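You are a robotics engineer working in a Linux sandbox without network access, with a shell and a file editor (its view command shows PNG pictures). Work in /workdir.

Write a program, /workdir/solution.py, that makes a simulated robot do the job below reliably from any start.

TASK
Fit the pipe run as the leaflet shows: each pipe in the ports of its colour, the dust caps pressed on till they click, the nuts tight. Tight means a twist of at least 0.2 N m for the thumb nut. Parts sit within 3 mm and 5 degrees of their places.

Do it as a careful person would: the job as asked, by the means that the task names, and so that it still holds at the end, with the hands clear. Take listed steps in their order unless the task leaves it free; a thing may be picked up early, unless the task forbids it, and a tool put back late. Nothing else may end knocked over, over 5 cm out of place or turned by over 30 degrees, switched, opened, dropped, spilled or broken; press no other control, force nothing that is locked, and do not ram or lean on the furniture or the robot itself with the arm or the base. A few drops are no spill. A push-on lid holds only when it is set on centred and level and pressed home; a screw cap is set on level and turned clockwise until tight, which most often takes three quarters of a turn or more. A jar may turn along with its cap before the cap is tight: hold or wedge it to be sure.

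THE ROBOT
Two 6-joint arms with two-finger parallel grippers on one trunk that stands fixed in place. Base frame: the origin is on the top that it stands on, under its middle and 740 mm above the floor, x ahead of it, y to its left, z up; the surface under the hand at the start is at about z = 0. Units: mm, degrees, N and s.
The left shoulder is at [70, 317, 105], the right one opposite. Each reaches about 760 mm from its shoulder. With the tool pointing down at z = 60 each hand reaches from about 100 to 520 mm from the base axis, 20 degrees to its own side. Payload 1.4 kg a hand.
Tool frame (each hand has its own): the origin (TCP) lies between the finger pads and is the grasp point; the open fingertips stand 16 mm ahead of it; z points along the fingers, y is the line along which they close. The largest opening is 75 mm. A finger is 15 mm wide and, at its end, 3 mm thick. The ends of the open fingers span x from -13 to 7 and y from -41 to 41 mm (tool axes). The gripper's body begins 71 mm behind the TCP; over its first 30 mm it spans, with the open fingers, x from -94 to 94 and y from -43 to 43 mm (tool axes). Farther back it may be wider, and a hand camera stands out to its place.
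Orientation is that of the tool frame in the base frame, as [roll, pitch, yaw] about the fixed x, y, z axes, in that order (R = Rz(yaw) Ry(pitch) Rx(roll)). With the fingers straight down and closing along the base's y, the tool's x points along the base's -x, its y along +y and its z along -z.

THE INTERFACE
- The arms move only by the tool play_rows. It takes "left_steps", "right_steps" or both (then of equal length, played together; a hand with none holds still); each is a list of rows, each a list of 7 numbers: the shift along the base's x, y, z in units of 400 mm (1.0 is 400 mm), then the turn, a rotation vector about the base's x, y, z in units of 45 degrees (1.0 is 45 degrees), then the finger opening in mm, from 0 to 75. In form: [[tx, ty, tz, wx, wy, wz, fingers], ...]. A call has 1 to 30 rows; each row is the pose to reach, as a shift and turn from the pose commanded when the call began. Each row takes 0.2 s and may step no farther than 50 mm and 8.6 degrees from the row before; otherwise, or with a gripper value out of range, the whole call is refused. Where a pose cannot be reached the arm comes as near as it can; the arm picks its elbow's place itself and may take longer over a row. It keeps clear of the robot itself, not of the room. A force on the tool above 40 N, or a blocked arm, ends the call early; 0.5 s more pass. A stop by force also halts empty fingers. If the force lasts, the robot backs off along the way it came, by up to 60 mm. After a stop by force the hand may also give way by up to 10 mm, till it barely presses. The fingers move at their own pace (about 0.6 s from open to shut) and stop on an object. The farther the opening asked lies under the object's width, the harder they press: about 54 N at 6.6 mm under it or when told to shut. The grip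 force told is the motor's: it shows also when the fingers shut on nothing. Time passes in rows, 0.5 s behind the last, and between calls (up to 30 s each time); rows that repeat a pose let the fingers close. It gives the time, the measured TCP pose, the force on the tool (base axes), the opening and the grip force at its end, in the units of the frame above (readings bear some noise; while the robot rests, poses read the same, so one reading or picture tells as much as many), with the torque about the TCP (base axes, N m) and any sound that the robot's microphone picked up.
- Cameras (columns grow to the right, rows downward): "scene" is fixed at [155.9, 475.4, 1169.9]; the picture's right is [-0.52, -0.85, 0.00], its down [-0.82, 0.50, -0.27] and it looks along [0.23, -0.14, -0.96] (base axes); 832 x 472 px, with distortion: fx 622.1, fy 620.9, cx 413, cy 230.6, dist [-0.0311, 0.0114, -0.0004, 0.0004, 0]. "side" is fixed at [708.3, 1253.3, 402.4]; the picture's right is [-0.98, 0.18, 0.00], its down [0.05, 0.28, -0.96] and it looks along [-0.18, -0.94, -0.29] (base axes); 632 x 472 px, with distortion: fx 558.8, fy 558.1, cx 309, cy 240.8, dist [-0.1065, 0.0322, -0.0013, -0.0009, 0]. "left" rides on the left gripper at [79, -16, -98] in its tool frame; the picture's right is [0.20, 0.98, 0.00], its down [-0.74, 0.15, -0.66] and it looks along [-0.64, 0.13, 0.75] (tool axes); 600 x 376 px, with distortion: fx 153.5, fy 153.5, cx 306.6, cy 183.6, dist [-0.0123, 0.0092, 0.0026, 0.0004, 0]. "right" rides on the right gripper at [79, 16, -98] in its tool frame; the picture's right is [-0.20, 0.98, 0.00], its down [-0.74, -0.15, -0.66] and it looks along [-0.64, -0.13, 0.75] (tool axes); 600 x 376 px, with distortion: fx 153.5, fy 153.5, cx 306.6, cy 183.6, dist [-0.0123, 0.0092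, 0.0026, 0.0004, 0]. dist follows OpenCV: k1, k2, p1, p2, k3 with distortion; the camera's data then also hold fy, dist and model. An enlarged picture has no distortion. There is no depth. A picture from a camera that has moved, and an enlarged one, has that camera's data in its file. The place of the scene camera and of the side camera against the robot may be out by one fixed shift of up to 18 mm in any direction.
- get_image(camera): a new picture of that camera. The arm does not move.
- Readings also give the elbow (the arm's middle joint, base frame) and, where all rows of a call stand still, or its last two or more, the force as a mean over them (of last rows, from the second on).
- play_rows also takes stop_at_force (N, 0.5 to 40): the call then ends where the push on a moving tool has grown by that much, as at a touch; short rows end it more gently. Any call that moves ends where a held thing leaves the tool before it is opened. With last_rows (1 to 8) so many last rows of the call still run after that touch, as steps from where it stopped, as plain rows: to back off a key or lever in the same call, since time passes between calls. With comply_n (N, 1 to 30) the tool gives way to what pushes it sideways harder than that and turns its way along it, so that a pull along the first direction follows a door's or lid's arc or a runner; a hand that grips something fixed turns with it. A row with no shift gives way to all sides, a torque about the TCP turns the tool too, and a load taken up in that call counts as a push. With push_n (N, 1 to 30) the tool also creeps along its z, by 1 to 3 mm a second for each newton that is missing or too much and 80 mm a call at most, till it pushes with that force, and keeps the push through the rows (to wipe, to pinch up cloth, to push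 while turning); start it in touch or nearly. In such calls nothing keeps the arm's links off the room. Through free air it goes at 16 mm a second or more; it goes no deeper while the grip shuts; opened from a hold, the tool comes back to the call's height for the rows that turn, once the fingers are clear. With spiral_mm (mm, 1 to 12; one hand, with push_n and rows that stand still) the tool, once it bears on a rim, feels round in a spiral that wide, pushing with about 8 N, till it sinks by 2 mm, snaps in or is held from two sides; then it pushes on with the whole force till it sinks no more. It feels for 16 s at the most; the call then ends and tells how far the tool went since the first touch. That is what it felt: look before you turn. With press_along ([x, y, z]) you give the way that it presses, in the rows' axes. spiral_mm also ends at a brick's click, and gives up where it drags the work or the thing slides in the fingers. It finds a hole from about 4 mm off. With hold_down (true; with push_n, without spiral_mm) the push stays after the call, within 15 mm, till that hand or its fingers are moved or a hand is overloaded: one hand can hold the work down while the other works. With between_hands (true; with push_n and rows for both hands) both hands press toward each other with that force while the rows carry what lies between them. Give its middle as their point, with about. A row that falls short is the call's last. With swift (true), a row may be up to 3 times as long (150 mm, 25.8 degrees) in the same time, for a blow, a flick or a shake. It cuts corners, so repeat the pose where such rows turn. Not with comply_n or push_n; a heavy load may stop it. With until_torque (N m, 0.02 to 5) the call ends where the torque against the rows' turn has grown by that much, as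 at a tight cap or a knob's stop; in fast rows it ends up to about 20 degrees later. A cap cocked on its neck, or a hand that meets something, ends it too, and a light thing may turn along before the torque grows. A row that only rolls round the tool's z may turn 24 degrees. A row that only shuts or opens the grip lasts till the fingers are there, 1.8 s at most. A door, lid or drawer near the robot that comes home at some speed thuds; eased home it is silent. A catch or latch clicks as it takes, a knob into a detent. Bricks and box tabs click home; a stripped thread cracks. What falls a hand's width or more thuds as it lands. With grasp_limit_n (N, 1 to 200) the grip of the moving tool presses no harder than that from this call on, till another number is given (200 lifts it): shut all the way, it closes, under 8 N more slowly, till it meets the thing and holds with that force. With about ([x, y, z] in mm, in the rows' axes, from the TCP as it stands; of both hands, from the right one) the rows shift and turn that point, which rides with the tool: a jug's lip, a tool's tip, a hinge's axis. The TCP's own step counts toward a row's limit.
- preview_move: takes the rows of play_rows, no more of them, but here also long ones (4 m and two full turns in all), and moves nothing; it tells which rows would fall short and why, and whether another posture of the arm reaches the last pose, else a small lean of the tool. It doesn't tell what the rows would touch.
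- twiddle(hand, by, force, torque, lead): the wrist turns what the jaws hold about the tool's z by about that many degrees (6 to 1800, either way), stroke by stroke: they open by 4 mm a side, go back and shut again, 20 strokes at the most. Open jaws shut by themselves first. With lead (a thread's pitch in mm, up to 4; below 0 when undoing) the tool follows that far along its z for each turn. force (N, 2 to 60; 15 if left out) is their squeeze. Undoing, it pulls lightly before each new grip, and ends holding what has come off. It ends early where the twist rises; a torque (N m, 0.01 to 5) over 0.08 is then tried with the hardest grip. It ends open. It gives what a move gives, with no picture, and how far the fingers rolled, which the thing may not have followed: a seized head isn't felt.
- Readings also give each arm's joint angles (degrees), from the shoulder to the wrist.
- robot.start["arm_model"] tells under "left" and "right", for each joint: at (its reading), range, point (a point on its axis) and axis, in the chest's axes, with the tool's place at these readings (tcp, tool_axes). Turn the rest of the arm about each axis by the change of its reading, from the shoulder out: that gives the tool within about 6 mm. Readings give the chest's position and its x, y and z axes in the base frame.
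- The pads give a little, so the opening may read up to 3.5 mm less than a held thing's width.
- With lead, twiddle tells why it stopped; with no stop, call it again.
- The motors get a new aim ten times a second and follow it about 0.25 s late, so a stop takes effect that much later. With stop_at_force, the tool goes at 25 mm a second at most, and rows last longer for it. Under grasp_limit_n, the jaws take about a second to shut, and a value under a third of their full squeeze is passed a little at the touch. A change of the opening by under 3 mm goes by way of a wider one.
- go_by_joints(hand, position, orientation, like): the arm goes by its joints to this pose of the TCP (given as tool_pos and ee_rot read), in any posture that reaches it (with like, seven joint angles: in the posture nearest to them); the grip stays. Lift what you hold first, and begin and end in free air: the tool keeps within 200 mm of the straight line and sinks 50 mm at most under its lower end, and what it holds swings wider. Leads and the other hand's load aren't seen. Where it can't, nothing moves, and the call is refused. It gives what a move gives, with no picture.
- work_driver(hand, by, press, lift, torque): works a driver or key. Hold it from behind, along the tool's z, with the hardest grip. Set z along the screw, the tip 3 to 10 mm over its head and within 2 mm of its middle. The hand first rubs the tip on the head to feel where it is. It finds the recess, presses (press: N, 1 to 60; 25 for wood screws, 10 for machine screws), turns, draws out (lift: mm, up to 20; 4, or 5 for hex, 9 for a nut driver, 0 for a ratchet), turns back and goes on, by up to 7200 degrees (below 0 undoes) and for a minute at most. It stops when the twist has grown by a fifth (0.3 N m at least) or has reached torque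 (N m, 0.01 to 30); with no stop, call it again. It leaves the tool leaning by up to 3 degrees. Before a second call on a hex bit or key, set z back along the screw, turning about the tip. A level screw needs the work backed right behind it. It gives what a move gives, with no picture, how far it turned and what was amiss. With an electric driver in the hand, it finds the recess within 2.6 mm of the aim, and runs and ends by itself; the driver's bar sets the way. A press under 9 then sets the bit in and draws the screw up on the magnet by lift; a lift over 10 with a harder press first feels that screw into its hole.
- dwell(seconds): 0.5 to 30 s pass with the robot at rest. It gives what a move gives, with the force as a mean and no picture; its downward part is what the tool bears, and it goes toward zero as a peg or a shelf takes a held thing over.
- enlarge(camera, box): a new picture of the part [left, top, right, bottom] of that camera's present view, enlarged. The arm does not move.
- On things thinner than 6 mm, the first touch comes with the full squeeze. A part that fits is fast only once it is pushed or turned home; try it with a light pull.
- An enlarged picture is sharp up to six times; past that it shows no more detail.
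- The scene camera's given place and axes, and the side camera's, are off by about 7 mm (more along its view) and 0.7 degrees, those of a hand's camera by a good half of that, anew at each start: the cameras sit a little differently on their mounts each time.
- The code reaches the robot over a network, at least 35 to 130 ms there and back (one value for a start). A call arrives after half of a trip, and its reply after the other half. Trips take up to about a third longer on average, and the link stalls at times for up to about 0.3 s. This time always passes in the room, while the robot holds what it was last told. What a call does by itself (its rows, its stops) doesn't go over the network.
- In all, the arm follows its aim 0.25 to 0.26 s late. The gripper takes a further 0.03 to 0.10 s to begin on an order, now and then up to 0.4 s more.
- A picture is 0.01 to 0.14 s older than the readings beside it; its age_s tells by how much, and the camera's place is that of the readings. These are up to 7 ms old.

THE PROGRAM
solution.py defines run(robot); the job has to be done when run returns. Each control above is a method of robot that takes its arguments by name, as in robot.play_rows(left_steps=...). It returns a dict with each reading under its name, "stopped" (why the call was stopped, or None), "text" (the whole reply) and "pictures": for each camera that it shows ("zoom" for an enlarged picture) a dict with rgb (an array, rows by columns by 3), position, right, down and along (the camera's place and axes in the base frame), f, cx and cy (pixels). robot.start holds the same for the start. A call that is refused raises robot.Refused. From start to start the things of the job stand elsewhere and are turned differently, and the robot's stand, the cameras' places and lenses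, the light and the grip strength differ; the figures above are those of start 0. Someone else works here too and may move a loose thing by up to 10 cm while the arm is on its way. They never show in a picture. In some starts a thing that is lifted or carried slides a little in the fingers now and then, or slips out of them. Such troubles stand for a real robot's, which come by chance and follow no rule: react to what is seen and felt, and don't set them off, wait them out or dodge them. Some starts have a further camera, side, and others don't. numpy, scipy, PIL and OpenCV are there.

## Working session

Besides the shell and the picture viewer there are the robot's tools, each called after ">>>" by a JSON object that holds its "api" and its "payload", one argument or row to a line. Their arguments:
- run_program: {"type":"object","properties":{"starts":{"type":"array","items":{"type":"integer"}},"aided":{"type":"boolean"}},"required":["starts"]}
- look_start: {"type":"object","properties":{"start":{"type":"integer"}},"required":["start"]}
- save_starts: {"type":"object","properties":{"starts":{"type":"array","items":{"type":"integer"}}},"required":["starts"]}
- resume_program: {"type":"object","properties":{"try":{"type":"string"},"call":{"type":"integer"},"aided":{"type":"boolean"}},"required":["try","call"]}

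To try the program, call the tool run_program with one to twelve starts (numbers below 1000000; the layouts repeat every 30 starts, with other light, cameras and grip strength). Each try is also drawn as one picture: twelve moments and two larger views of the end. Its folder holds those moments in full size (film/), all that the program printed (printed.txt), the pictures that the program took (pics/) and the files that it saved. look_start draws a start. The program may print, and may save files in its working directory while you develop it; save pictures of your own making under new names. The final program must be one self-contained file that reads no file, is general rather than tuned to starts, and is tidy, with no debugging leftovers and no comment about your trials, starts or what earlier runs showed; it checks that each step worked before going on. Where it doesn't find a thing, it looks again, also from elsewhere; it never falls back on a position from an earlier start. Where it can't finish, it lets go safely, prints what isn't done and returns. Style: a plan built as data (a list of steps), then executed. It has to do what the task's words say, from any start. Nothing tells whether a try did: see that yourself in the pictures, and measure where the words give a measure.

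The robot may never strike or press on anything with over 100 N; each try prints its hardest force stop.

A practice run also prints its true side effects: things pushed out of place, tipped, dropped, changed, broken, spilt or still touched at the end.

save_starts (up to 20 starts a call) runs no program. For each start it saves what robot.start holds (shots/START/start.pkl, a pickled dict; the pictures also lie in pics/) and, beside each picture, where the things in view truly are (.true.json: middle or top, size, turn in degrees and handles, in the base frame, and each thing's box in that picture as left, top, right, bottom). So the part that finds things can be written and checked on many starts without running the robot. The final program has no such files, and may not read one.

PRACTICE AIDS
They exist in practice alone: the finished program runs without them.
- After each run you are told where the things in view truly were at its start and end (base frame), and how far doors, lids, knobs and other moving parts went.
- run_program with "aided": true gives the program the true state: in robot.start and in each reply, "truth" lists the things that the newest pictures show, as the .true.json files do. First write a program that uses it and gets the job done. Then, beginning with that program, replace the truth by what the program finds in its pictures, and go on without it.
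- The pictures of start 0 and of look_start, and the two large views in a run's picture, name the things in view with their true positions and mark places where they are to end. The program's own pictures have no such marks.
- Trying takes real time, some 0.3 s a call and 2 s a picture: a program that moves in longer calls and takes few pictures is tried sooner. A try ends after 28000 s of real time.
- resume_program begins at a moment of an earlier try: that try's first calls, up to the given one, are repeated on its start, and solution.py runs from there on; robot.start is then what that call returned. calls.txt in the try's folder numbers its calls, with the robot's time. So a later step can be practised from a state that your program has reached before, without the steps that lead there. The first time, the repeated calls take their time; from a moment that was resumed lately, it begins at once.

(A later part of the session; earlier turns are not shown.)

View /workdir/v/a.png

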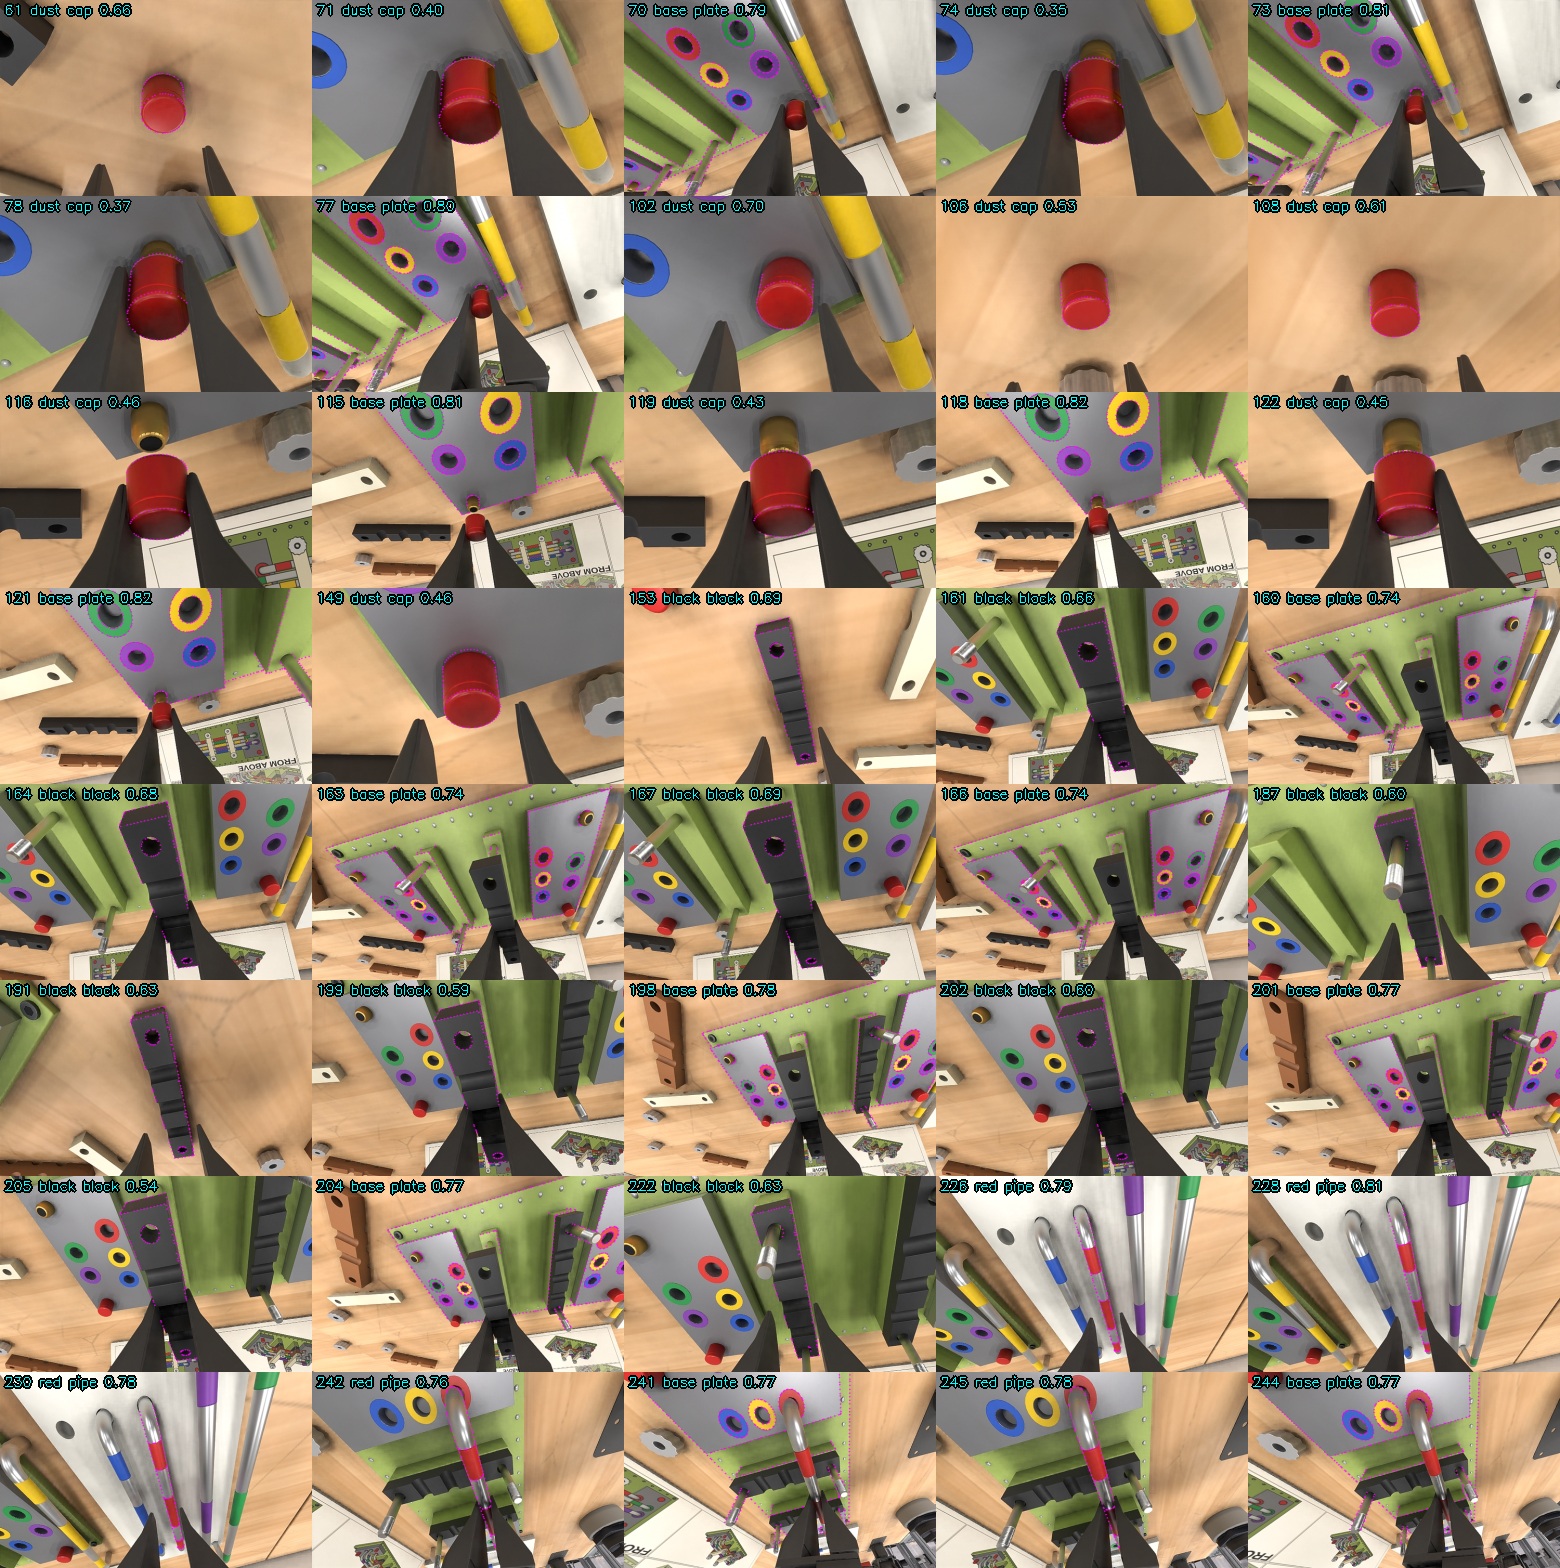

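```bash
cd /workdir; ls -la . src runs; wc -l src/*
```

```text
.:
total 836
drwxr-xr-x  8 agent agent   4096 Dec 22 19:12 .
drwxr-xr-x 22 root  root    4096 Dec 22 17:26 ..
-rw-r--r--  1 agent agent    843 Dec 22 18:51 build.py
-rw-r--r--  1 agent agent 280640 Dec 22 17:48 cal.pkl
-rw-r--r--  1 agent agent  39608 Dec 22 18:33 cal2_0.pkl
-rw-r--r--  1 agent agent  58968 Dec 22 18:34 cal2_11.pkl
-rw-r--r--  1 agent agent  58868 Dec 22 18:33 cal2_13.pkl
-rw-r--r--  1 agent agent  58828 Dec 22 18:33 cal2_18.pkl
-rw-r--r--  1 agent agent  58828 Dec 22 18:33 cal2_2.pkl
-rw-r--r--  1 agent agent   8384 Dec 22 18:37 cams.pkl
-rw-r--r--  1 agent agent   2146 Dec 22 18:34 dev.py
-rw-r--r--  1 agent agent   1812 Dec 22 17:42 e2.py
-rw-r--r--  1 agent agent   1724 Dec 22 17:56 e3.py
-rw-r--r--  1 agent agent   2447 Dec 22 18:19 e4.py
-rw-r--r--  1 agent agent    441 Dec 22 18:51 e5.py
-rw-r--r--  1 agent agent    579 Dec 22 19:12 e6.py
-rw-r--r--  1 agent agent    410 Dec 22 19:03 ed.py
-rw-r--r--  1 agent agent    647 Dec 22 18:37 finger.pkl
-rw-r--r--  1 agent agent   4806 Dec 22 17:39 geo0.py
-rw-r--r--  1 agent agent   2044 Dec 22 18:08 mock.py
-rw-r--r--  1 agent agent    915 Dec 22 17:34 mont.py
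drwxr-xr-x  2 agent agent   4096 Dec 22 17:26 pics
drwxr-xr-x 27 agent agent   4096 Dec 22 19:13 runs
drwxr-xr-x 22 agent agent   4096 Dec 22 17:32 shots
-rw-r--r--  1 agent agent  87893 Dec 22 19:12 solution.py
drwxr-xr-x  2 agent agent   4096 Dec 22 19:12 src
drwxr-xr-x  3 agent agent   4096 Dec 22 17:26 start0
-rw-r--r--  1 agent agent    583 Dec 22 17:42 t1.py
-rw-r--r--  1 agent agent    961 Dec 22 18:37 t10.py
-rw-r--r--  1 agent agent    775 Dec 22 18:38 t11.py
-rw-r--r--  1 agent agent   1883 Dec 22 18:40 t12.py
-rw-r--r--  1 agent agent    444 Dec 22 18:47 t13.py
-rw-r--r--  1 agent agent   2193 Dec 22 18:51 t14.py
-rw-r--r--  1 agent agent    188 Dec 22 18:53 t15.py
-rw-r--r--  1 agent agent    859 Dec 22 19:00 t16.py
-rw-r--r--  1 agent agent   2478 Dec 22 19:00 t17.py
-rw-r--r--  1 agent agent    699 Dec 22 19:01 t18.py
-rw-r--r--  1 agent agent   1666 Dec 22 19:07 t19.py
-rw-r--r--  1 agent agent   1027 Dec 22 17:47 t2.py
-rw-r--r--  1 agent agent    714 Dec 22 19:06 t20.py
-rw-r--r--  1 agent agent    746 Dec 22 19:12 t21.py
-rw-r--r--  1 agent agent    517 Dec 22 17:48 t3.py
-rw-r--r--  1 agent agent   2264 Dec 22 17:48 t4.py
-rw-r--r--  1 agent agent   2821 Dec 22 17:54 t5.py
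-rw-r--r--  1 agent agent   1483 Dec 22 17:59 t6.py
-rw-r--r--  1 agent agent   2422 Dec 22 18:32 t7.py
-rw-r--r--  1 agent agent   1695 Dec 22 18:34 t8.py
-rw-r--r--  1 agent agent   2874 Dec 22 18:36 t9.py
-rw-r--r--  1 agent agent    309 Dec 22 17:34 truth.py
drwxr-xr-x  2 agent agent   4096 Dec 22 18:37 v
-rw-r--r--  1 agent agent   1714 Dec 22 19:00 view.py

runs:
total 108
drwxr-xr-x 27 agent agent 4096 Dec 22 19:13 .
drwxr-xr-x  8 agent agent 4096 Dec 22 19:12 ..
drwxr-xr-x  4 agent agent 4096 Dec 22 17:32 002_start0
drwxr-xr-x  4 agent agent 4096 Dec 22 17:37 003_start1
drwxr-xr-x  4 agent agent 4096 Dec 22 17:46 004_start1
drwxr-xr-x  4 agent agent 4096 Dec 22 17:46 004_start10
drwxr-xr-x  4 agent agent 4096 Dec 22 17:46 004_start13
drwxr-xr-x  4 agent agent 4096 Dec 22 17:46 004_start3
drwxr-xr-x  4 agent agent 4096 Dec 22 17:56 005_start18
drwxr-xr-x  4 agent agent 4096 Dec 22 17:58 006_start18
drwxr-xr-x  4 agent agent 4096 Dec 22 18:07 007_start0
drwxr-xr-x  4 agent agent 4096 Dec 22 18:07 007_start11
drwxr-xr-x  4 agent agent 4096 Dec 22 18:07 007_start13
drwxr-xr-x  4 agent agent 4096 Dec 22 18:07 007_start18
drwxr-xr-x  4 agent agent 4096 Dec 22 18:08 007_start2
drwxr-xr-x  4 agent agent 4096 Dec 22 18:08 007_start3
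drwxr-xr-x  4 agent agent 4096 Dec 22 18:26 008_start0
drwxr-xr-x  4 agent agent 4096 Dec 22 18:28 008_start11
drwxr-xr-x  4 agent agent 4096 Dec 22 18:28 008_start13
drwxr-xr-x  4 agent agent 4096 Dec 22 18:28 008_start18
drwxr-xr-x  4 agent agent 4096 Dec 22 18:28 008_start2
drwxr-xr-x  4 agent agent 4096 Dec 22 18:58 009_start0
drwxr-xr-x  4 agent agent 4096 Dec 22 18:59 009_start13
drwxr-xr-x  4 agent agent 4096 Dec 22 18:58 009_start18
drwxr-xr-x  4 agent agent 4096 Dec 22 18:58 009_start2
drwxr-xr-x  4 agent agent 4096 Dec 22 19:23 010_start2
drwxr-xr-x  4 agent agent 4096 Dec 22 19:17 010_start5

src:
total 112
drwxr-xr-x 2 agent agent  4096 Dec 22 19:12 .
drwxr-xr-x 8 agent agent  4096 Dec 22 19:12 ..
-rw-r--r-- 1 agent agent  5478 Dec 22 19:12 a_geom.py
-rw-r--r-- 1 agent agent 19850 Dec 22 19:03 b_vision.py
-rw-r--r-- 1 agent agent 12439 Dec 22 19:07 c_models.py
-rw-r--r-- 1 agent agent  5607 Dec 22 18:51 d_world.py
-rw-r--r-- 1 agent agent  6341 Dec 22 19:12 e_space.py
-rw-r--r-- 1 agent agent  8187 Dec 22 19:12 f_arm.py
-rw-r--r-- 1 agent agent 12507 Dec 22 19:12 g_see.py
-rw-r--r-- 1 agent agent  6481 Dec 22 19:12 h_plan.py
-rw-r--r-- 1 agent agent  6800 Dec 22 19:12 i_skills.py
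-rw-r--r-- 1 agent agent  3609 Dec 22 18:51 y_dbg.py
  162 src/a_geom.py
  387 src/b_vision.py
  222 src/c_models.py
  118 src/d_world.py
  123 src/e_space.py
  158 src/f_arm.py
  225 src/g_see.py
  130 src/h_plan.py
  138 src/i_skills.py
   84 src/y_dbg.py
 1747 total
```

```bash
cd /workdir; cat src/a_geom.py src/b_vision.py
```

```text
from functools import lru_cache

import cv2
import numpy as np
from scipy import ndimage
from scipy.sparse.csgraph import dijkstra
from scipy.spatial import ConvexHull
from scipy.spatial.transform import Rotation

UP = np.array([0.0, 0.0, 1.0])


# ---------------------------------------------------------------- geometry

def unit(v):
    v = np.asarray(v, float)
    return v / np.maximum(np.linalg.norm(v, axis=-1, keepdims=True), 1e-9)


def turn(vector):
    """Rotation matrix of a rotation vector in degrees."""
    return cv2.Rodrigues(np.radians(np.asarray(vector, float)))[0]


def turn_of(R):
    """Rotation vector of a rotation matrix, in degrees."""
    return Rotation.from_matrix(R).as_rotvec(degrees=True)


def pose(p=(0, 0, 0), R=None):
    T = np.eye(4)
    T[:3, 3] = p
    if R is not None:
        T[:3, :3] = R
    return T


def flat_pose(x, y, z, yaw):
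    return pose((x, y, z), turn((0, 0, yaw)))


def inv(T):
    return pose(-T[:3, :3].T @ T[:3, 3], T[:3, :3].T)


def place(T, points):
    return np.asarray(points, float) @ T[:3, :3].T + T[:3, 3]


def nudge(d):
    """The pose of a small shift (mm) and turn (degrees)."""
    return pose(d[:3], turn(d[3:6]))


def nudge_of(T):
    return np.r_[T[:3, 3], turn_of(T[:3, :3])]


def shifted(T, by):
    """The pose moved in the frame that it is given in."""
    return pose(by) @ T


def backed(T, by):
    """The tool's pose, or each of a stack of them, drawn back along its fingers."""
    return T @ pose((0, 0, -by))


def raised(T, by):
    return shifted(T, by * UP)


def yaw_of(T):
    return np.degrees(np.arctan2(T[1, 0], T[0, 0]))


def tilt_of(T):
    return np.degrees(np.arccos(np.clip(T[2, 2], -1, 1)))


def wrap(angle, period=360.0):
    return (angle + period / 2) % period - period / 2


# ---------------------------------------------------------------- the arms' kinematics

SIDE = {"left": 1.0, "right": -1.0}
UPPER_ARM, FOREARM, FOREARM_BEND, WRIST_LINK = 264.0, 252.24, 13.76, 74.0
SHOULDER_OUT, SHOULDER_UP = 20.0, 105.0
TCP_FROM_WRIST = np.array([44.0, 0.0, 166.3])
TOOL_DOWN = np.diag([-1.0, 1.0, -1.0])
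JOINT_LOW = np.array([-148.0, -88.0, 2.0, -88.0, -88.0, -118.0])
JOINT_HIGH = np.array([148.0, 118.0, 175.0, 88.0, 88.0, 118.0])


def arm_foot(hand):
    return np.array([60.0, 300.0 * SIDE[hand], 0.0])


def joints_of(hand, reading):
    """Six joint angles with the same sense for both arms."""
    a, s = reading, -SIDE[hand]
    return np.array([s * a[0], a[1], a[3], a[4], s * (90.0 - a[5]), -s * a[6]])


def chain(hand, q):
    """The tool's pose, and each joint's place and axis."""
    R = turn((0, 0, q[0]))
    side = R[:, 1]
    shoulder = arm_foot(hand) + R @ (SHOULDER_OUT, 0.0, SHOULDER_UP)
    elbow = shoulder + R @ turn((0, q[1], 0)) @ (0.0, 0.0, UPPER_ARM)
    knuckle = elbow + R @ turn((0, q[1] + q[2] - FOREARM_BEND, 0)) @ (0.0, 0.0, FOREARM)
    R = R @ turn((0, q[1] + q[2] + q[3] - 180.0, 0))
    wrist = knuckle - WRIST_LINK * R[:, 2]
    swing = R[:, 0]
    R = R @ turn((q[4], 0, 0))
    roll = R[:, 2]
    R = R @ turn((0, 0, q[5])) @ TOOL_DOWN
    places = np.array([arm_foot(hand), shoulder, elbow, knuckle, wrist, wrist])
    return pose(wrist + R @ TCP_FROM_WRIST, R), places, np.array([UP, side, side, side, swing, roll])


def forward(hand, q):
    return chain(hand, q)[0]


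def inverse(hand, T):
    """Joint angles for one tool pose or a stack of them, elbow up; not a number where the arm is too short."""
    R = T[..., :3, :3] @ TOOL_DOWN
    w = T[..., :3, 3] - T[..., :3, :3] @ TCP_FROM_WRIST - arm_foot(hand)
    base = np.arctan2(w[..., 1], w[..., 0])
    c, s = np.cos(base)[..., None], np.sin(base)[..., None]
    ahead, side = c * R[..., 0, :] + s * R[..., 1, :], c * R[..., 1, :] - s * R[..., 0, :]
    swing, roll = np.arcsin(np.clip(-side[..., 2], -1, 1)), np.arctan2(side[..., 0], side[..., 1])
    pitch = np.arctan2(ahead[..., 2], R[..., 2, 2])
    out = np.hypot(w[..., 0], w[..., 1]) + WRIST_LINK * np.sin(pitch) - SHOULDER_OUT
    up = w[..., 2] + WRIST_LINK * np.cos(pitch) - SHOULDER_UP
    cosine = (out ** 2 + up ** 2 - UPPER_ARM ** 2 - FOREARM ** 2) / (2 * UPPER_ARM * FOREARM)
    bend = np.arccos(np.where(np.abs(cosine) > 1, np.nan, cosine))
    lean = np.arctan2(out, up) - np.arctan2(FOREARM * np.sin(bend), UPPER_ARM + FOREARM * cosine)
    elbow = bend + np.radians(FOREARM_BEND)
    return np.degrees(np.stack([base, lean, elbow, pitch + np.pi - lean - elbow, swing, roll], -1))


def joint_room(q):
    """Degrees left to the nearest limit, a straight elbow or a wrist swung right over; -99 where out of reach."""
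    return np.nan_to_num(np.minimum(q - JOINT_LOW - (0, 0, 20, 0, 10, 0), JOINT_HIGH - q - (0, 0, 0, 0, 10, 0)).min(-1), nan=-99)


def weight_torques(q):
    """About what the arm's own weight loads each joint with, in N m."""
    lean, forearm = np.radians(q[..., 1]), np.radians(q[..., 1] + q[..., 2] - FOREARM_BEND)
    pitch, swing = np.radians(q[..., 1] + q[..., 2] + q[..., 3] - 180), np.radians(q[..., 4])
    wrist = -(1.0 + 0.6 * np.cos(swing)) * np.sin(pitch)
    elbow = wrist + 5.1 * np.sin(forearm)
    return np.stack([0 * lean, elbow + 7.9 * np.sin(lean), elbow, wrist, -0.6 * np.sin(swing) * np.cos(pitch), 0 * lean], -1)


def jacobian(hand, q):
    """Shift (mm) and turn (degrees) of the tool, in base axes, for one degree of each joint."""
    T, places, axes = chain(hand, q)
    return np.vstack([np.radians(np.cross(axes, T[:3, 3] - places)).T, axes.T])


# ---------------------------------------------------------------- pictures

TABLE_RGB = np.array([196.0, 154.0, 112.0])


def colour_features(rgb):
    """Lightness and two opponent colours, in which contrast depends little on the light."""
    root = np.log(np.asarray(rgb, np.float32) + np.float32(25.0))
    r, g, b = root[..., 0], root[..., 1], root[..., 2]
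    return np.stack([(r + g + b) / 3, 1.5 * (r - g), 1.2 * ((r + g) / 2 - b)], -1).astype(np.float32)


def likeness(rgb, colour):
    """How nearly each pixel has this colour, from 0 to 1."""
    wanted = colour_features(colour)
    chroma = min(0.075 + 0.2 * np.linalg.norm(wanted[1:]), 0.5 * np.linalg.norm((wanted - colour_features(TABLE_RGB))[1:]))
    off = (colour_features(rgb) - wanted) / np.float32([0.27, chroma, chroma])
    return np.exp(-0.25 * (off ** 2).sum(-1) ** 2)


class Picture:
    def __init__(self, data):
        self.rgb = np.asarray(data["rgb"])
        self.size = np.array(self.rgb.shape[1::-1])
        self.focal = np.array([data["f"], data.get("fy", data["f"])])
        self.centre = np.array([data["cx"], data["cy"]]) - 0.5
        self.dist = np.asarray(data.get("dist", np.zeros(5)), float)
        axes = np.array([data["right"], data["down"], data["along"]]).T
        self.given = pose(data["position"], Rotation.from_matrix(axes).as_matrix())
        self.features = colour_features(self.rgb)
        self.slopes = {}

    def pixels(self, points):
        """Pixels of points in the camera's frame; far outside for those out of view."""
        depth = points[..., 2]
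        x, y = points[..., 0] / np.maximum(depth, 1e-3), points[..., 1] / np.maximum(depth, 1e-3)
        r2 = x * x + y * y
        if self.dist.any():
            k1, k2, p1, p2, k3 = self.dist
            s = np.minimum(r2, 7.0)
            gain = 1 + s * (k1 + s * (k2 + s * k3))
            x, y = x * gain + 2 * p1 * x * y + p2 * (s + 2 * x * x), y * gain + p1 * (s + 2 * y * y) + 2 * p2 * x * y
        uv = np.stack([x, y], -1) * self.focal + self.centre
        return np.where(((depth > 1) & (r2 < 9))[..., None], uv, -1e4)

    def rays(self, uv):
        K = np.array([[self.focal[0], 0, self.centre[0]], [0, self.focal[1], self.centre[1]], [0, 0, 1]])
        xy = cv2.undistortPoints(np.asarray(uv, float).reshape(-1, 1, 2), K, self.dist).reshape(-1, 2)
        return np.c_[xy, np.ones(len(xy))]

    def inside(self, uv, margin=2.0):
        return ((uv >= margin) & (uv <= self.size - 1 - margin)).all(-1)

    def white_gain(self):
        """The gain that gives the bench's wood its usual colour, or None where too little of it shows."""
        rgb = self.rgb[::4, ::4].reshape(-1, 3) + 1.0
        warm, deep = rgb[:, 0] / rgb[:, 1], rgb[:, 1] / rgb[:, 2]
        wood = (warm > 1.12) & (warm < 1.48) & (deep > 1.18) & (deep < 1.7) & (rgb[:, 0] > 90)
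        return TABLE_RGB / np.median(rgb[wood], 0) if wood.mean() > 0.12 else None

    def uncovered(self, camera, scene):
        """A mask of the pixels on which none of a list of (solids, pose) shows."""
        mask = np.ones(self.rgb.shape[:2], np.float32)
        for solids, T in scene:
            view = inv(camera) @ T
            for solid in solids:
                uv = self.pixels(place(view, solid.outline(inv(view)[:3, 3])[0]))
                uv = uv[uv[:, 0] > -9e3]
                if len(uv) > 2:
                    cv2.fillConvexPoly(mask, cv2.convexHull(uv.round().astype(np.int32)), 0)
        return cv2.erode(mask, np.ones((3, 3)))

    def slope(self, blur):
        """Gradients of the features, scaled so that a sharp step reads as its height."""
        blur = 1.2 * 1.5 ** round(np.log(max(blur, 1.2) / 1.2) / np.log(1.5))
        if blur not in self.slopes:
            soft = cv2.GaussianBlur(self.features, (0, 0), blur)
            gain = 2.5 * np.hypot(blur, 1.0) / 8
            self.slopes[blur] = [cv2.Sobel(soft, cv2.CV_32F, a, 1 - a, scale=gain) for a in (1, 0)]
        return self.slopes[blur]


def sample(image, uv):
    """The image's values at an array of pixels that has two leading axes."""
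    uv = uv.astype(np.float32)
    return cv2.remap(image, uv[..., 0], uv[..., 1], cv2.INTER_LINEAR, borderMode=cv2.BORDER_CONSTANT)


# ---------------------------------------------------------------- solids

class Solid:
    """A convex piece of one colour. Its edges count in a fit by their trust, which may vary along them."""

    def __init__(self, colour, trust):
        self.colour = colour
        self.trust = trust if callable(trust) else lambda points: np.full(len(points), float(trust))


class Hull(Solid):
    def __init__(self, corners, colour=None, trust=0.0):
        super().__init__(colour, trust)
        self.corners = np.asarray(corners, float)
        hull = ConvexHull(self.corners)
        self.planes = np.unique(hull.equations.round(6), axis=0)
        self.middle = self.corners.mean(0)
        self.reach = np.linalg.norm(self.corners - self.middle, axis=1).max()
        on = np.abs(self.corners @ self.planes[:, :3].T + self.planes[:, 3]) < 1e-3
        points, tangents = [], []
        for i, j in zip(*np.nonzero(np.triu(on.astype(int) @ on.T >= 2, 1))):
            a, b = self.corners[i], self.corners[j]
            count = max(int(np.linalg.norm(b - a) / 1.5), 1)
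            points.append(a + np.outer((np.arange(count) + 0.5) / count, b - a))
            tangents.append(np.tile(unit(b - a), (count, 1)))
        self.edges = np.vstack(points), np.vstack(tangents)

    def outline(self, eye):
        return self.edges

    def hit(self, eye, rays):
        """How far along each ray it is met, and the normal there."""
        speed = rays @ self.planes[:, :3].T
        with np.errstate(divide="ignore", invalid="ignore"):
            t = -(self.planes[:, :3] @ eye + self.planes[:, 3]) / speed
        entry = np.where(speed < 0, t, -np.inf)
        near, far = entry.max(1), np.where(speed >= 0, t, np.inf).min(1)
        return np.where((near < far) & (near > 0), near, np.inf), self.planes[entry.argmax(1), :3]

    def bounds(self):
        """Pose, half sizes and roundness of the box or cylinder that stands for it as an obstacle."""
        low, high = self.corners.min(0), self.corners.max(0)
        return pose((low + high) / 2), (high - low) / 2, False


def box(xs, ys, zs, colour=None, trust=0.0):
    return Hull([(x, y, z) for x in xs for y in ys for z in zs], colour, trust)


class Rod(Solid):
    """A cylinder from a to b. Only the listed ends (0 for a, 1 for b) show a rim."""

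    def __init__(self, a, b, radius, colour=None, trust=0.0, rims=(0, 1)):
        super().__init__(colour, trust)
        self.a, self.b, self.radius, self.rims = np.asarray(a, float), np.asarray(b, float), radius, rims
        self.length, self.axis = np.linalg.norm(self.b - self.a), unit(self.b - self.a)
        self.middle, self.reach = (self.a + self.b) / 2, np.hypot(radius, self.length / 2)

    def outline(self, eye):
        away = eye - self.a - self.axis * ((eye - self.a) @ self.axis) + 1e-6
        u = unit(away)
        v = np.cross(self.axis, u)
        angle = np.linspace(0, 2 * np.pi, int(max(24, 6 * self.radius)), endpoint=False)[:, None]
        points = [(self.a, self.b)[end] + self.radius * (u * np.cos(angle) + v * np.sin(angle)) for end in self.rims]
        tangents = [v * np.cos(angle) - u * np.sin(angle) for _ in self.rims]
        cosine = min(self.radius / np.linalg.norm(away), 1.0)
        along = self.a + np.outer(np.arange(0.75, self.length - 0.5, 1.0), self.axis)
        for sign in (-1, 1):
            points.append(along + self.radius * (u * cosine + sign * v * np.sqrt(1 - cosine ** 2)))
            tangents.append(np.tile(self.axis, (len(along), 1)))
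        return np.vstack(points), np.vstack(tangents)

    def hit(self, eye, rays):
        start, speed = (eye - self.a) @ self.axis, rays @ self.axis
        o, d = eye - self.a - start * self.axis, rays - np.outer(speed, self.axis)
        a, b = (d * d).sum(1) + 1e-12, d @ o
        square = b * b - a * (o @ o - self.radius ** 2)
        root = np.sqrt(np.maximum(square, 0))
        ends = (np.array([[0.0], [self.length]]) - start) / np.where(np.abs(speed) < 1e-9, 1e-9, speed)
        wall = (-b - root) / a
        near, far = np.maximum(wall, ends.min(0)), np.minimum((-b + root) / a, ends.max(0))
        normal = np.where((wall > ends.min(0))[:, None], (o + d * wall[:, None]) / self.radius,
                          -np.sign(speed)[:, None] * self.axis)
        return np.where((square > 0) & (near < far) & (near > 0), near, np.inf), normal

    def bounds(self):
        across = unit(np.cross(self.axis, np.eye(3)[np.abs(self.axis).argmin()]))
        axes = np.c_[across, np.cross(self.axis, across), self.axis]
        return pose(self.middle, axes), np.array([self.radius, self.radius, self.length / 2]), True


def post(x, y, low, high, radius, colour=None, trust=0.0, rims=(0, 1)):
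    return Rod((x, y, low), (x, y, high), radius, colour, trust, rims)


def cast(scene, eye, rays):
    """Distance and expected features (not a number where unknown) along unit rays into a list of (solids, pose)."""
    with np.errstate(divide="ignore"):
        depth = np.where(rays[:, 2] < 0, -eye[2] / rays[:, 2], np.inf)
    rgb = np.where(np.isfinite(depth)[:, None], TABLE_RGB, np.nan)
    for solids, T in scene:
        local_eye, local_rays = place(inv(T), eye), rays @ T[:3, :3]
        for solid in solids:
            to = solid.middle - local_eye
            near = np.nonzero(to @ to - (local_rays @ to) ** 2 < solid.reach ** 2)[0]
            if len(near):
                t, normal = solid.hit(local_eye, local_rays[near])
                first = t < depth[near]
                depth[near[first]] = t[first]
                light = 0.72 + 0.28 * (normal[first] @ T[2, :3])
                rgb[near[first]] = np.nan if solid.colour is None else np.outer(light, solid.colour)
    return depth, colour_features(rgb)


# ---------------------------------------------------------------- fitting a model to pictures

class Edges:
    """The edges of a body that one picture should show, with the contrast expected across each."""

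    def __init__(self, picture, camera, solids, T, others, spacing=5.0):
        self.picture, self.view = picture, inv(camera)
        eye = camera[:3, 3]
        parts = [(s, *s.outline(place(inv(T), eye))) for s in solids]
        points, tangents = np.vstack([p[1] for p in parts]), np.vstack([p[2] for p in parts])
        trust = np.concatenate([p[0].trust(p[1]) for p in parts])
        uv = picture.pixels(place(self.view @ T, points))
        keep = (trust > 0) & picture.inside(uv, 3)
        points, tangents, trust, uv = points[keep], tangents[keep], trust[keep], uv[keep]
        world = place(T, points)
        distance = np.linalg.norm(world - eye, axis=1)
        rays = (world - eye) / distance[:, None]
        along = unit(picture.pixels(place(self.view @ T, points + 0.05 * tangents)) - uv)
        normal = np.c_[along[:, 1], -along[:, 0]]
        across = unit(np.cross(tangents @ T[:3, :3].T, rays))
        across *= np.sign(((picture.pixels(place(self.view, world + 0.05 * across)) - uv) * normal).sum(1))[:, None]
        gap = np.maximum(0.6, 1.2 * distance / picture.focal[0])[:, None]
        scene = [(solids, T)] + list(others)
        beside = np.vstack([unit(world + k * across - eye) for k in (-0.03, 0.03, -gap, gap)])
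        depth, colour = cast(scene, eye, beside)
        depth, colour = depth.reshape(4, -1), colour.reshape(4, -1, 3)
        seen = depth[:2].max(0) > distance - 0.6
        seen &= np.abs(((tangents @ T[:3, :3].T) * rays).sum(1)) < 0.97
        hidden = cast(others, eye, np.vstack([unit(world + k * across - eye) for k in (-2 * gap, 2 * gap)]))[0]
        seen &= hidden.reshape(2, -1).min(0) > distance - 12
        contrast = colour[3] - colour[2]
        strength = np.linalg.norm(contrast, axis=1)
        seen &= ~(strength < 0.08)
        index = np.nonzero(seen)[0]
        cell = np.c_[uv[index] // spacing, np.round(2 * np.abs(normal[index, 0]))]
        index = index[np.unique(cell, axis=0, return_index=True)[1]] if len(index) else index
        self.points, self.normal, self.known = points[index], normal[index], np.isfinite(strength[index])
        self.contrast = np.nan_to_num(unit(contrast[index])).astype(np.float32)
        self.trust = trust[index] * np.where(self.known, np.clip(np.nan_to_num(strength[index]) / 0.4, 0.3, 1), 0.5)
        self.scale = picture.focal[0] / distance[index]

    def project(self, T):
        """Pixels of the edge points, and how they move with a nudge of the body in its own frame."""
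        M = self.view @ T
        uv = self.picture.pixels(place(M, self.points))
        moves = [(self.picture.pixels(place(M @ step, self.points)) - uv) / 0.01 for step in SMALL_NUDGES]
        return uv, np.clip(np.stack(moves, -1), -500, 500)

    def response(self, uv, blur, rows=slice(None)):
        """How strongly the picture shows each expected edge at these pixels (edges by candidates)."""
        gx, gy = self.picture.slope(blur)
        n = self.normal[rows, None, :].astype(np.float32)
        sx, sy = sample(gx, uv), sample(gy, uv)
        g, lateral = sx * n[..., :1] + sy * n[..., 1:], sx * n[..., 1:] - sy * n[..., :1]
        size = np.linalg.norm(g, axis=-1)
        signed = (g * self.contrast[rows, None, :]).sum(-1)
        value = np.where(self.known[rows, None], signed - 0.3 * (size - np.abs(signed)), size)
        return np.maximum(value - 0.5 * np.linalg.norm(lateral, axis=-1), 0)


SMALL_NUDGES = [nudge(0.01 * row) for row in np.eye(6)]


def firmness(response):
    return response ** 2 / (response ** 2 + 0.12 ** 2)


class Fit:
    def __init__(self, T, info, support, count):
        self.pose, self.info, self.support, self.count = T, info, support, count


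def coarse_search(edges, T, root, keep):
    """The few nudges within about three sigmas at which the pictures show the edges best."""
    views = [(e, *e.project(T)) for e in edges]
    A = np.vstack([(J @ root).reshape(-1, 6) for _, _, J in views])
    _, spread, directions = np.linalg.svd(A / np.sqrt(len(A) / 2), full_matrices=False)
    step = max(1.5, spread[0] / 4, (spread[:3].prod() / 25) ** (1 / 3), spread[3] / 1.5)
    axes = [np.arange(-int(3 * s / step), int(3 * s / step) + 1) * step / s for s in spread[:3]]
    grid = np.stack(np.meshgrid(*axes, indexing="ij"), -1)
    nudges = grid.reshape(-1, 3) @ directions[:3] @ root.T
    score, weight = np.zeros(len(nudges)), 0.0
    stride = max(1, len(A) // 500)
    for e, uv, J in views:
        rows = slice(None, None, stride)
        found = e.response(uv[rows, None, :] + np.einsum("nik,ck->nci", J[rows], nudges), 0.7 * step, rows)
        score += e.trust[rows] @ (found / (found + 0.25))
        weight += e.trust[rows].sum()
    score = score.reshape(grid.shape[:3]) / weight * (1 - 0.012 * (grid ** 2).sum(-1))
    peaks = np.nonzero((score == ndimage.maximum_filter(score, 3)).ravel() & (score.ravel() >= 0.7 * score.max()))[0]
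    return nudges[peaks[np.argsort(-score.ravel()[peaks])[:keep]]], step


def refine(edges, T, guess, prior, width):
    """Draws the model's edges onto the nearest ones in the pictures."""
    for rounds in range(12):
        H, b, support, weight = np.zeros((6, 6)), np.zeros(6), 0.0, 0.0
        offsets = np.linspace(-2.5, 2.5, 21) * width
        for e in edges:
            uv, J = e.project(T)
            found = e.response(uv[:, None, :] + e.normal[:, None, :] * offsets[:, None], width / 2)
            peak = (found[:, 1:-1] >= found[:, :-2]) & (found[:, 1:-1] > found[:, 2:])
            merit = peak * found[:, 1:-1] / (found[:, 1:-1] + 0.25) * np.exp(-0.25 * (offsets[1:-1] / width) ** 2)
            k, rows = merit.argmax(1) + 1, np.arange(len(uv))
            low, top, high = found[rows, k - 1], found[rows, k], found[rows, k + 1]
            miss = offsets[k] + 0.25 * width * np.clip(0.5 * (high - low) / (2 * top - low - high + 1e-6), -1, 1)
            w = e.trust * firmness(top) * (merit.max(1) > 0) / (1 + (miss / (0.8 * width)) ** 2) ** 2
            row = np.einsum("ni,nik->nk", e.normal, J)
            precision = w / (1.0 + (0.6 * e.scale) ** 2) / max(1.0, width / 2)
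            H += row.T @ (row * precision[:, None])
            b += row.T @ (precision * miss)
            support, weight = support + w.sum(), weight + e.trust.sum()
        step = np.linalg.solve(H + prior, b - prior @ nudge_of(inv(guess) @ T))
        T = T @ nudge(step)
        if width <= 1.5 and step @ H @ step < 0.05:
            break
        width = max(1.5, 0.7 * width)
    return Fit(T, H, support / weight, weight)


def fit_body(pictures, camera, solids, guess, spread, others=(), tries=3, spacing=5.0, start=None):
    """A body's pose from pictures by one camera. spread is the guess's covariance, as a nudge in its own frame.

    With start, a pose that already lies about right in the pictures, there is no search."""
    def visible(T):
        edges = [Edges(p, camera, solids, T, others, spacing) for p in pictures]
        return [e for e in edges if len(e.points) > 3]

    def merit(fit):
        off = nudge_of(inv(guess) @ fit.pose)
        return fit.support * min(1.0, fit.count / 15) - 0.004 * off @ prior @ off

    edges, prior = visible(guess if start is None else start), np.linalg.inv(spread)
    if not edges:
        return Fit(guess, np.zeros((6, 6)), 0.0, 0.0)
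    if start is not None:
        return refine(edges, start, guess, prior, 3.0)
    starts, step = coarse_search(edges, guess, np.linalg.cholesky(spread), tries)
    fits = []
    for first in starts:
        fit = refine(edges, guess @ nudge(first), guess, prior, 1.5 * step)
        again = visible(fit.pose)
        fits.append(refine(again, fit.pose, guess, prior, 2.0) if again else fit)
    return max(fits, key=merit)


def spread_of(*sigmas):
    return np.diag(np.square(np.asarray(sigmas, float)))


def carry_over(T):
    """Turns a nudge in the frame T into the same motion as a nudge in the frame that T is given in."""
    R, (x, y, z) = T[:3, :3], np.radians(T[:3, 3])
    return np.block([[R, np.array([[0, -z, y], [z, 0, -x], [-y, x, 0]]) @ R], [np.zeros((3, 3)), R]])


# ---------------------------------------------------------------- finding a coloured shape on the bench

def match_pattern(pictures, masks, camera, gain, kind, count):
    """Up to count upright poses at which the kind's colour shows within its outline and not around it, best first."""
    inner, outer, step = kind.inner, kind.outer, kind.grain
    ticks = np.arange(-720.0, 720.0, step)
    x, y = np.meshgrid(ticks + camera[0, 3], ticks + camera[1, 3])
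    level = place(inv(camera), np.stack([x, y, 0 * x + kind.sight], -1))
    plan = np.max([sample(likeness(p.rgb * gain, kind.colour) * mask, p.pixels(level)) for p, mask in zip(pictures, masks)], 0)
    seeds = np.argwhere(cv2.dilate(plan, np.ones((5, 5)))[::2, ::2] > 0.5)[:, ::-1] * 2.0
    if not len(seeds):
        return []
    seeds = seeds[::1 + len(seeds) // 8000]
    yaws = np.arange(0.0, 180.0, 180.0 if kind.round else 4.0)
    plan, scores = cv2.blur(plan, (2, 2)), []
    for yaw in yaws:
        R = turn((0, 0, yaw))[:2, :2] / step
        within, around = (sample(plan, seeds[:, None] + 0.5 + points @ R.T).mean(1) for points in (inner, outer))
        scores.append(within - 0.8 * around)
    best, score, found = np.argmax(scores, 0), np.max(scores, 0), []
    while len(found) < count and score.max() > 0.3:
        k = score.argmax()
        T = flat_pose(*(seeds[k] * step + ticks[0] + camera[:2, 3]), kind.stand, yaws[best[k]])
        found.append(T)
        offset = np.abs((seeds - seeds[k]) * step @ T[:2, :2])
        score[(offset < np.abs(outer).max(0)).all(1)] = 0
    return found
```

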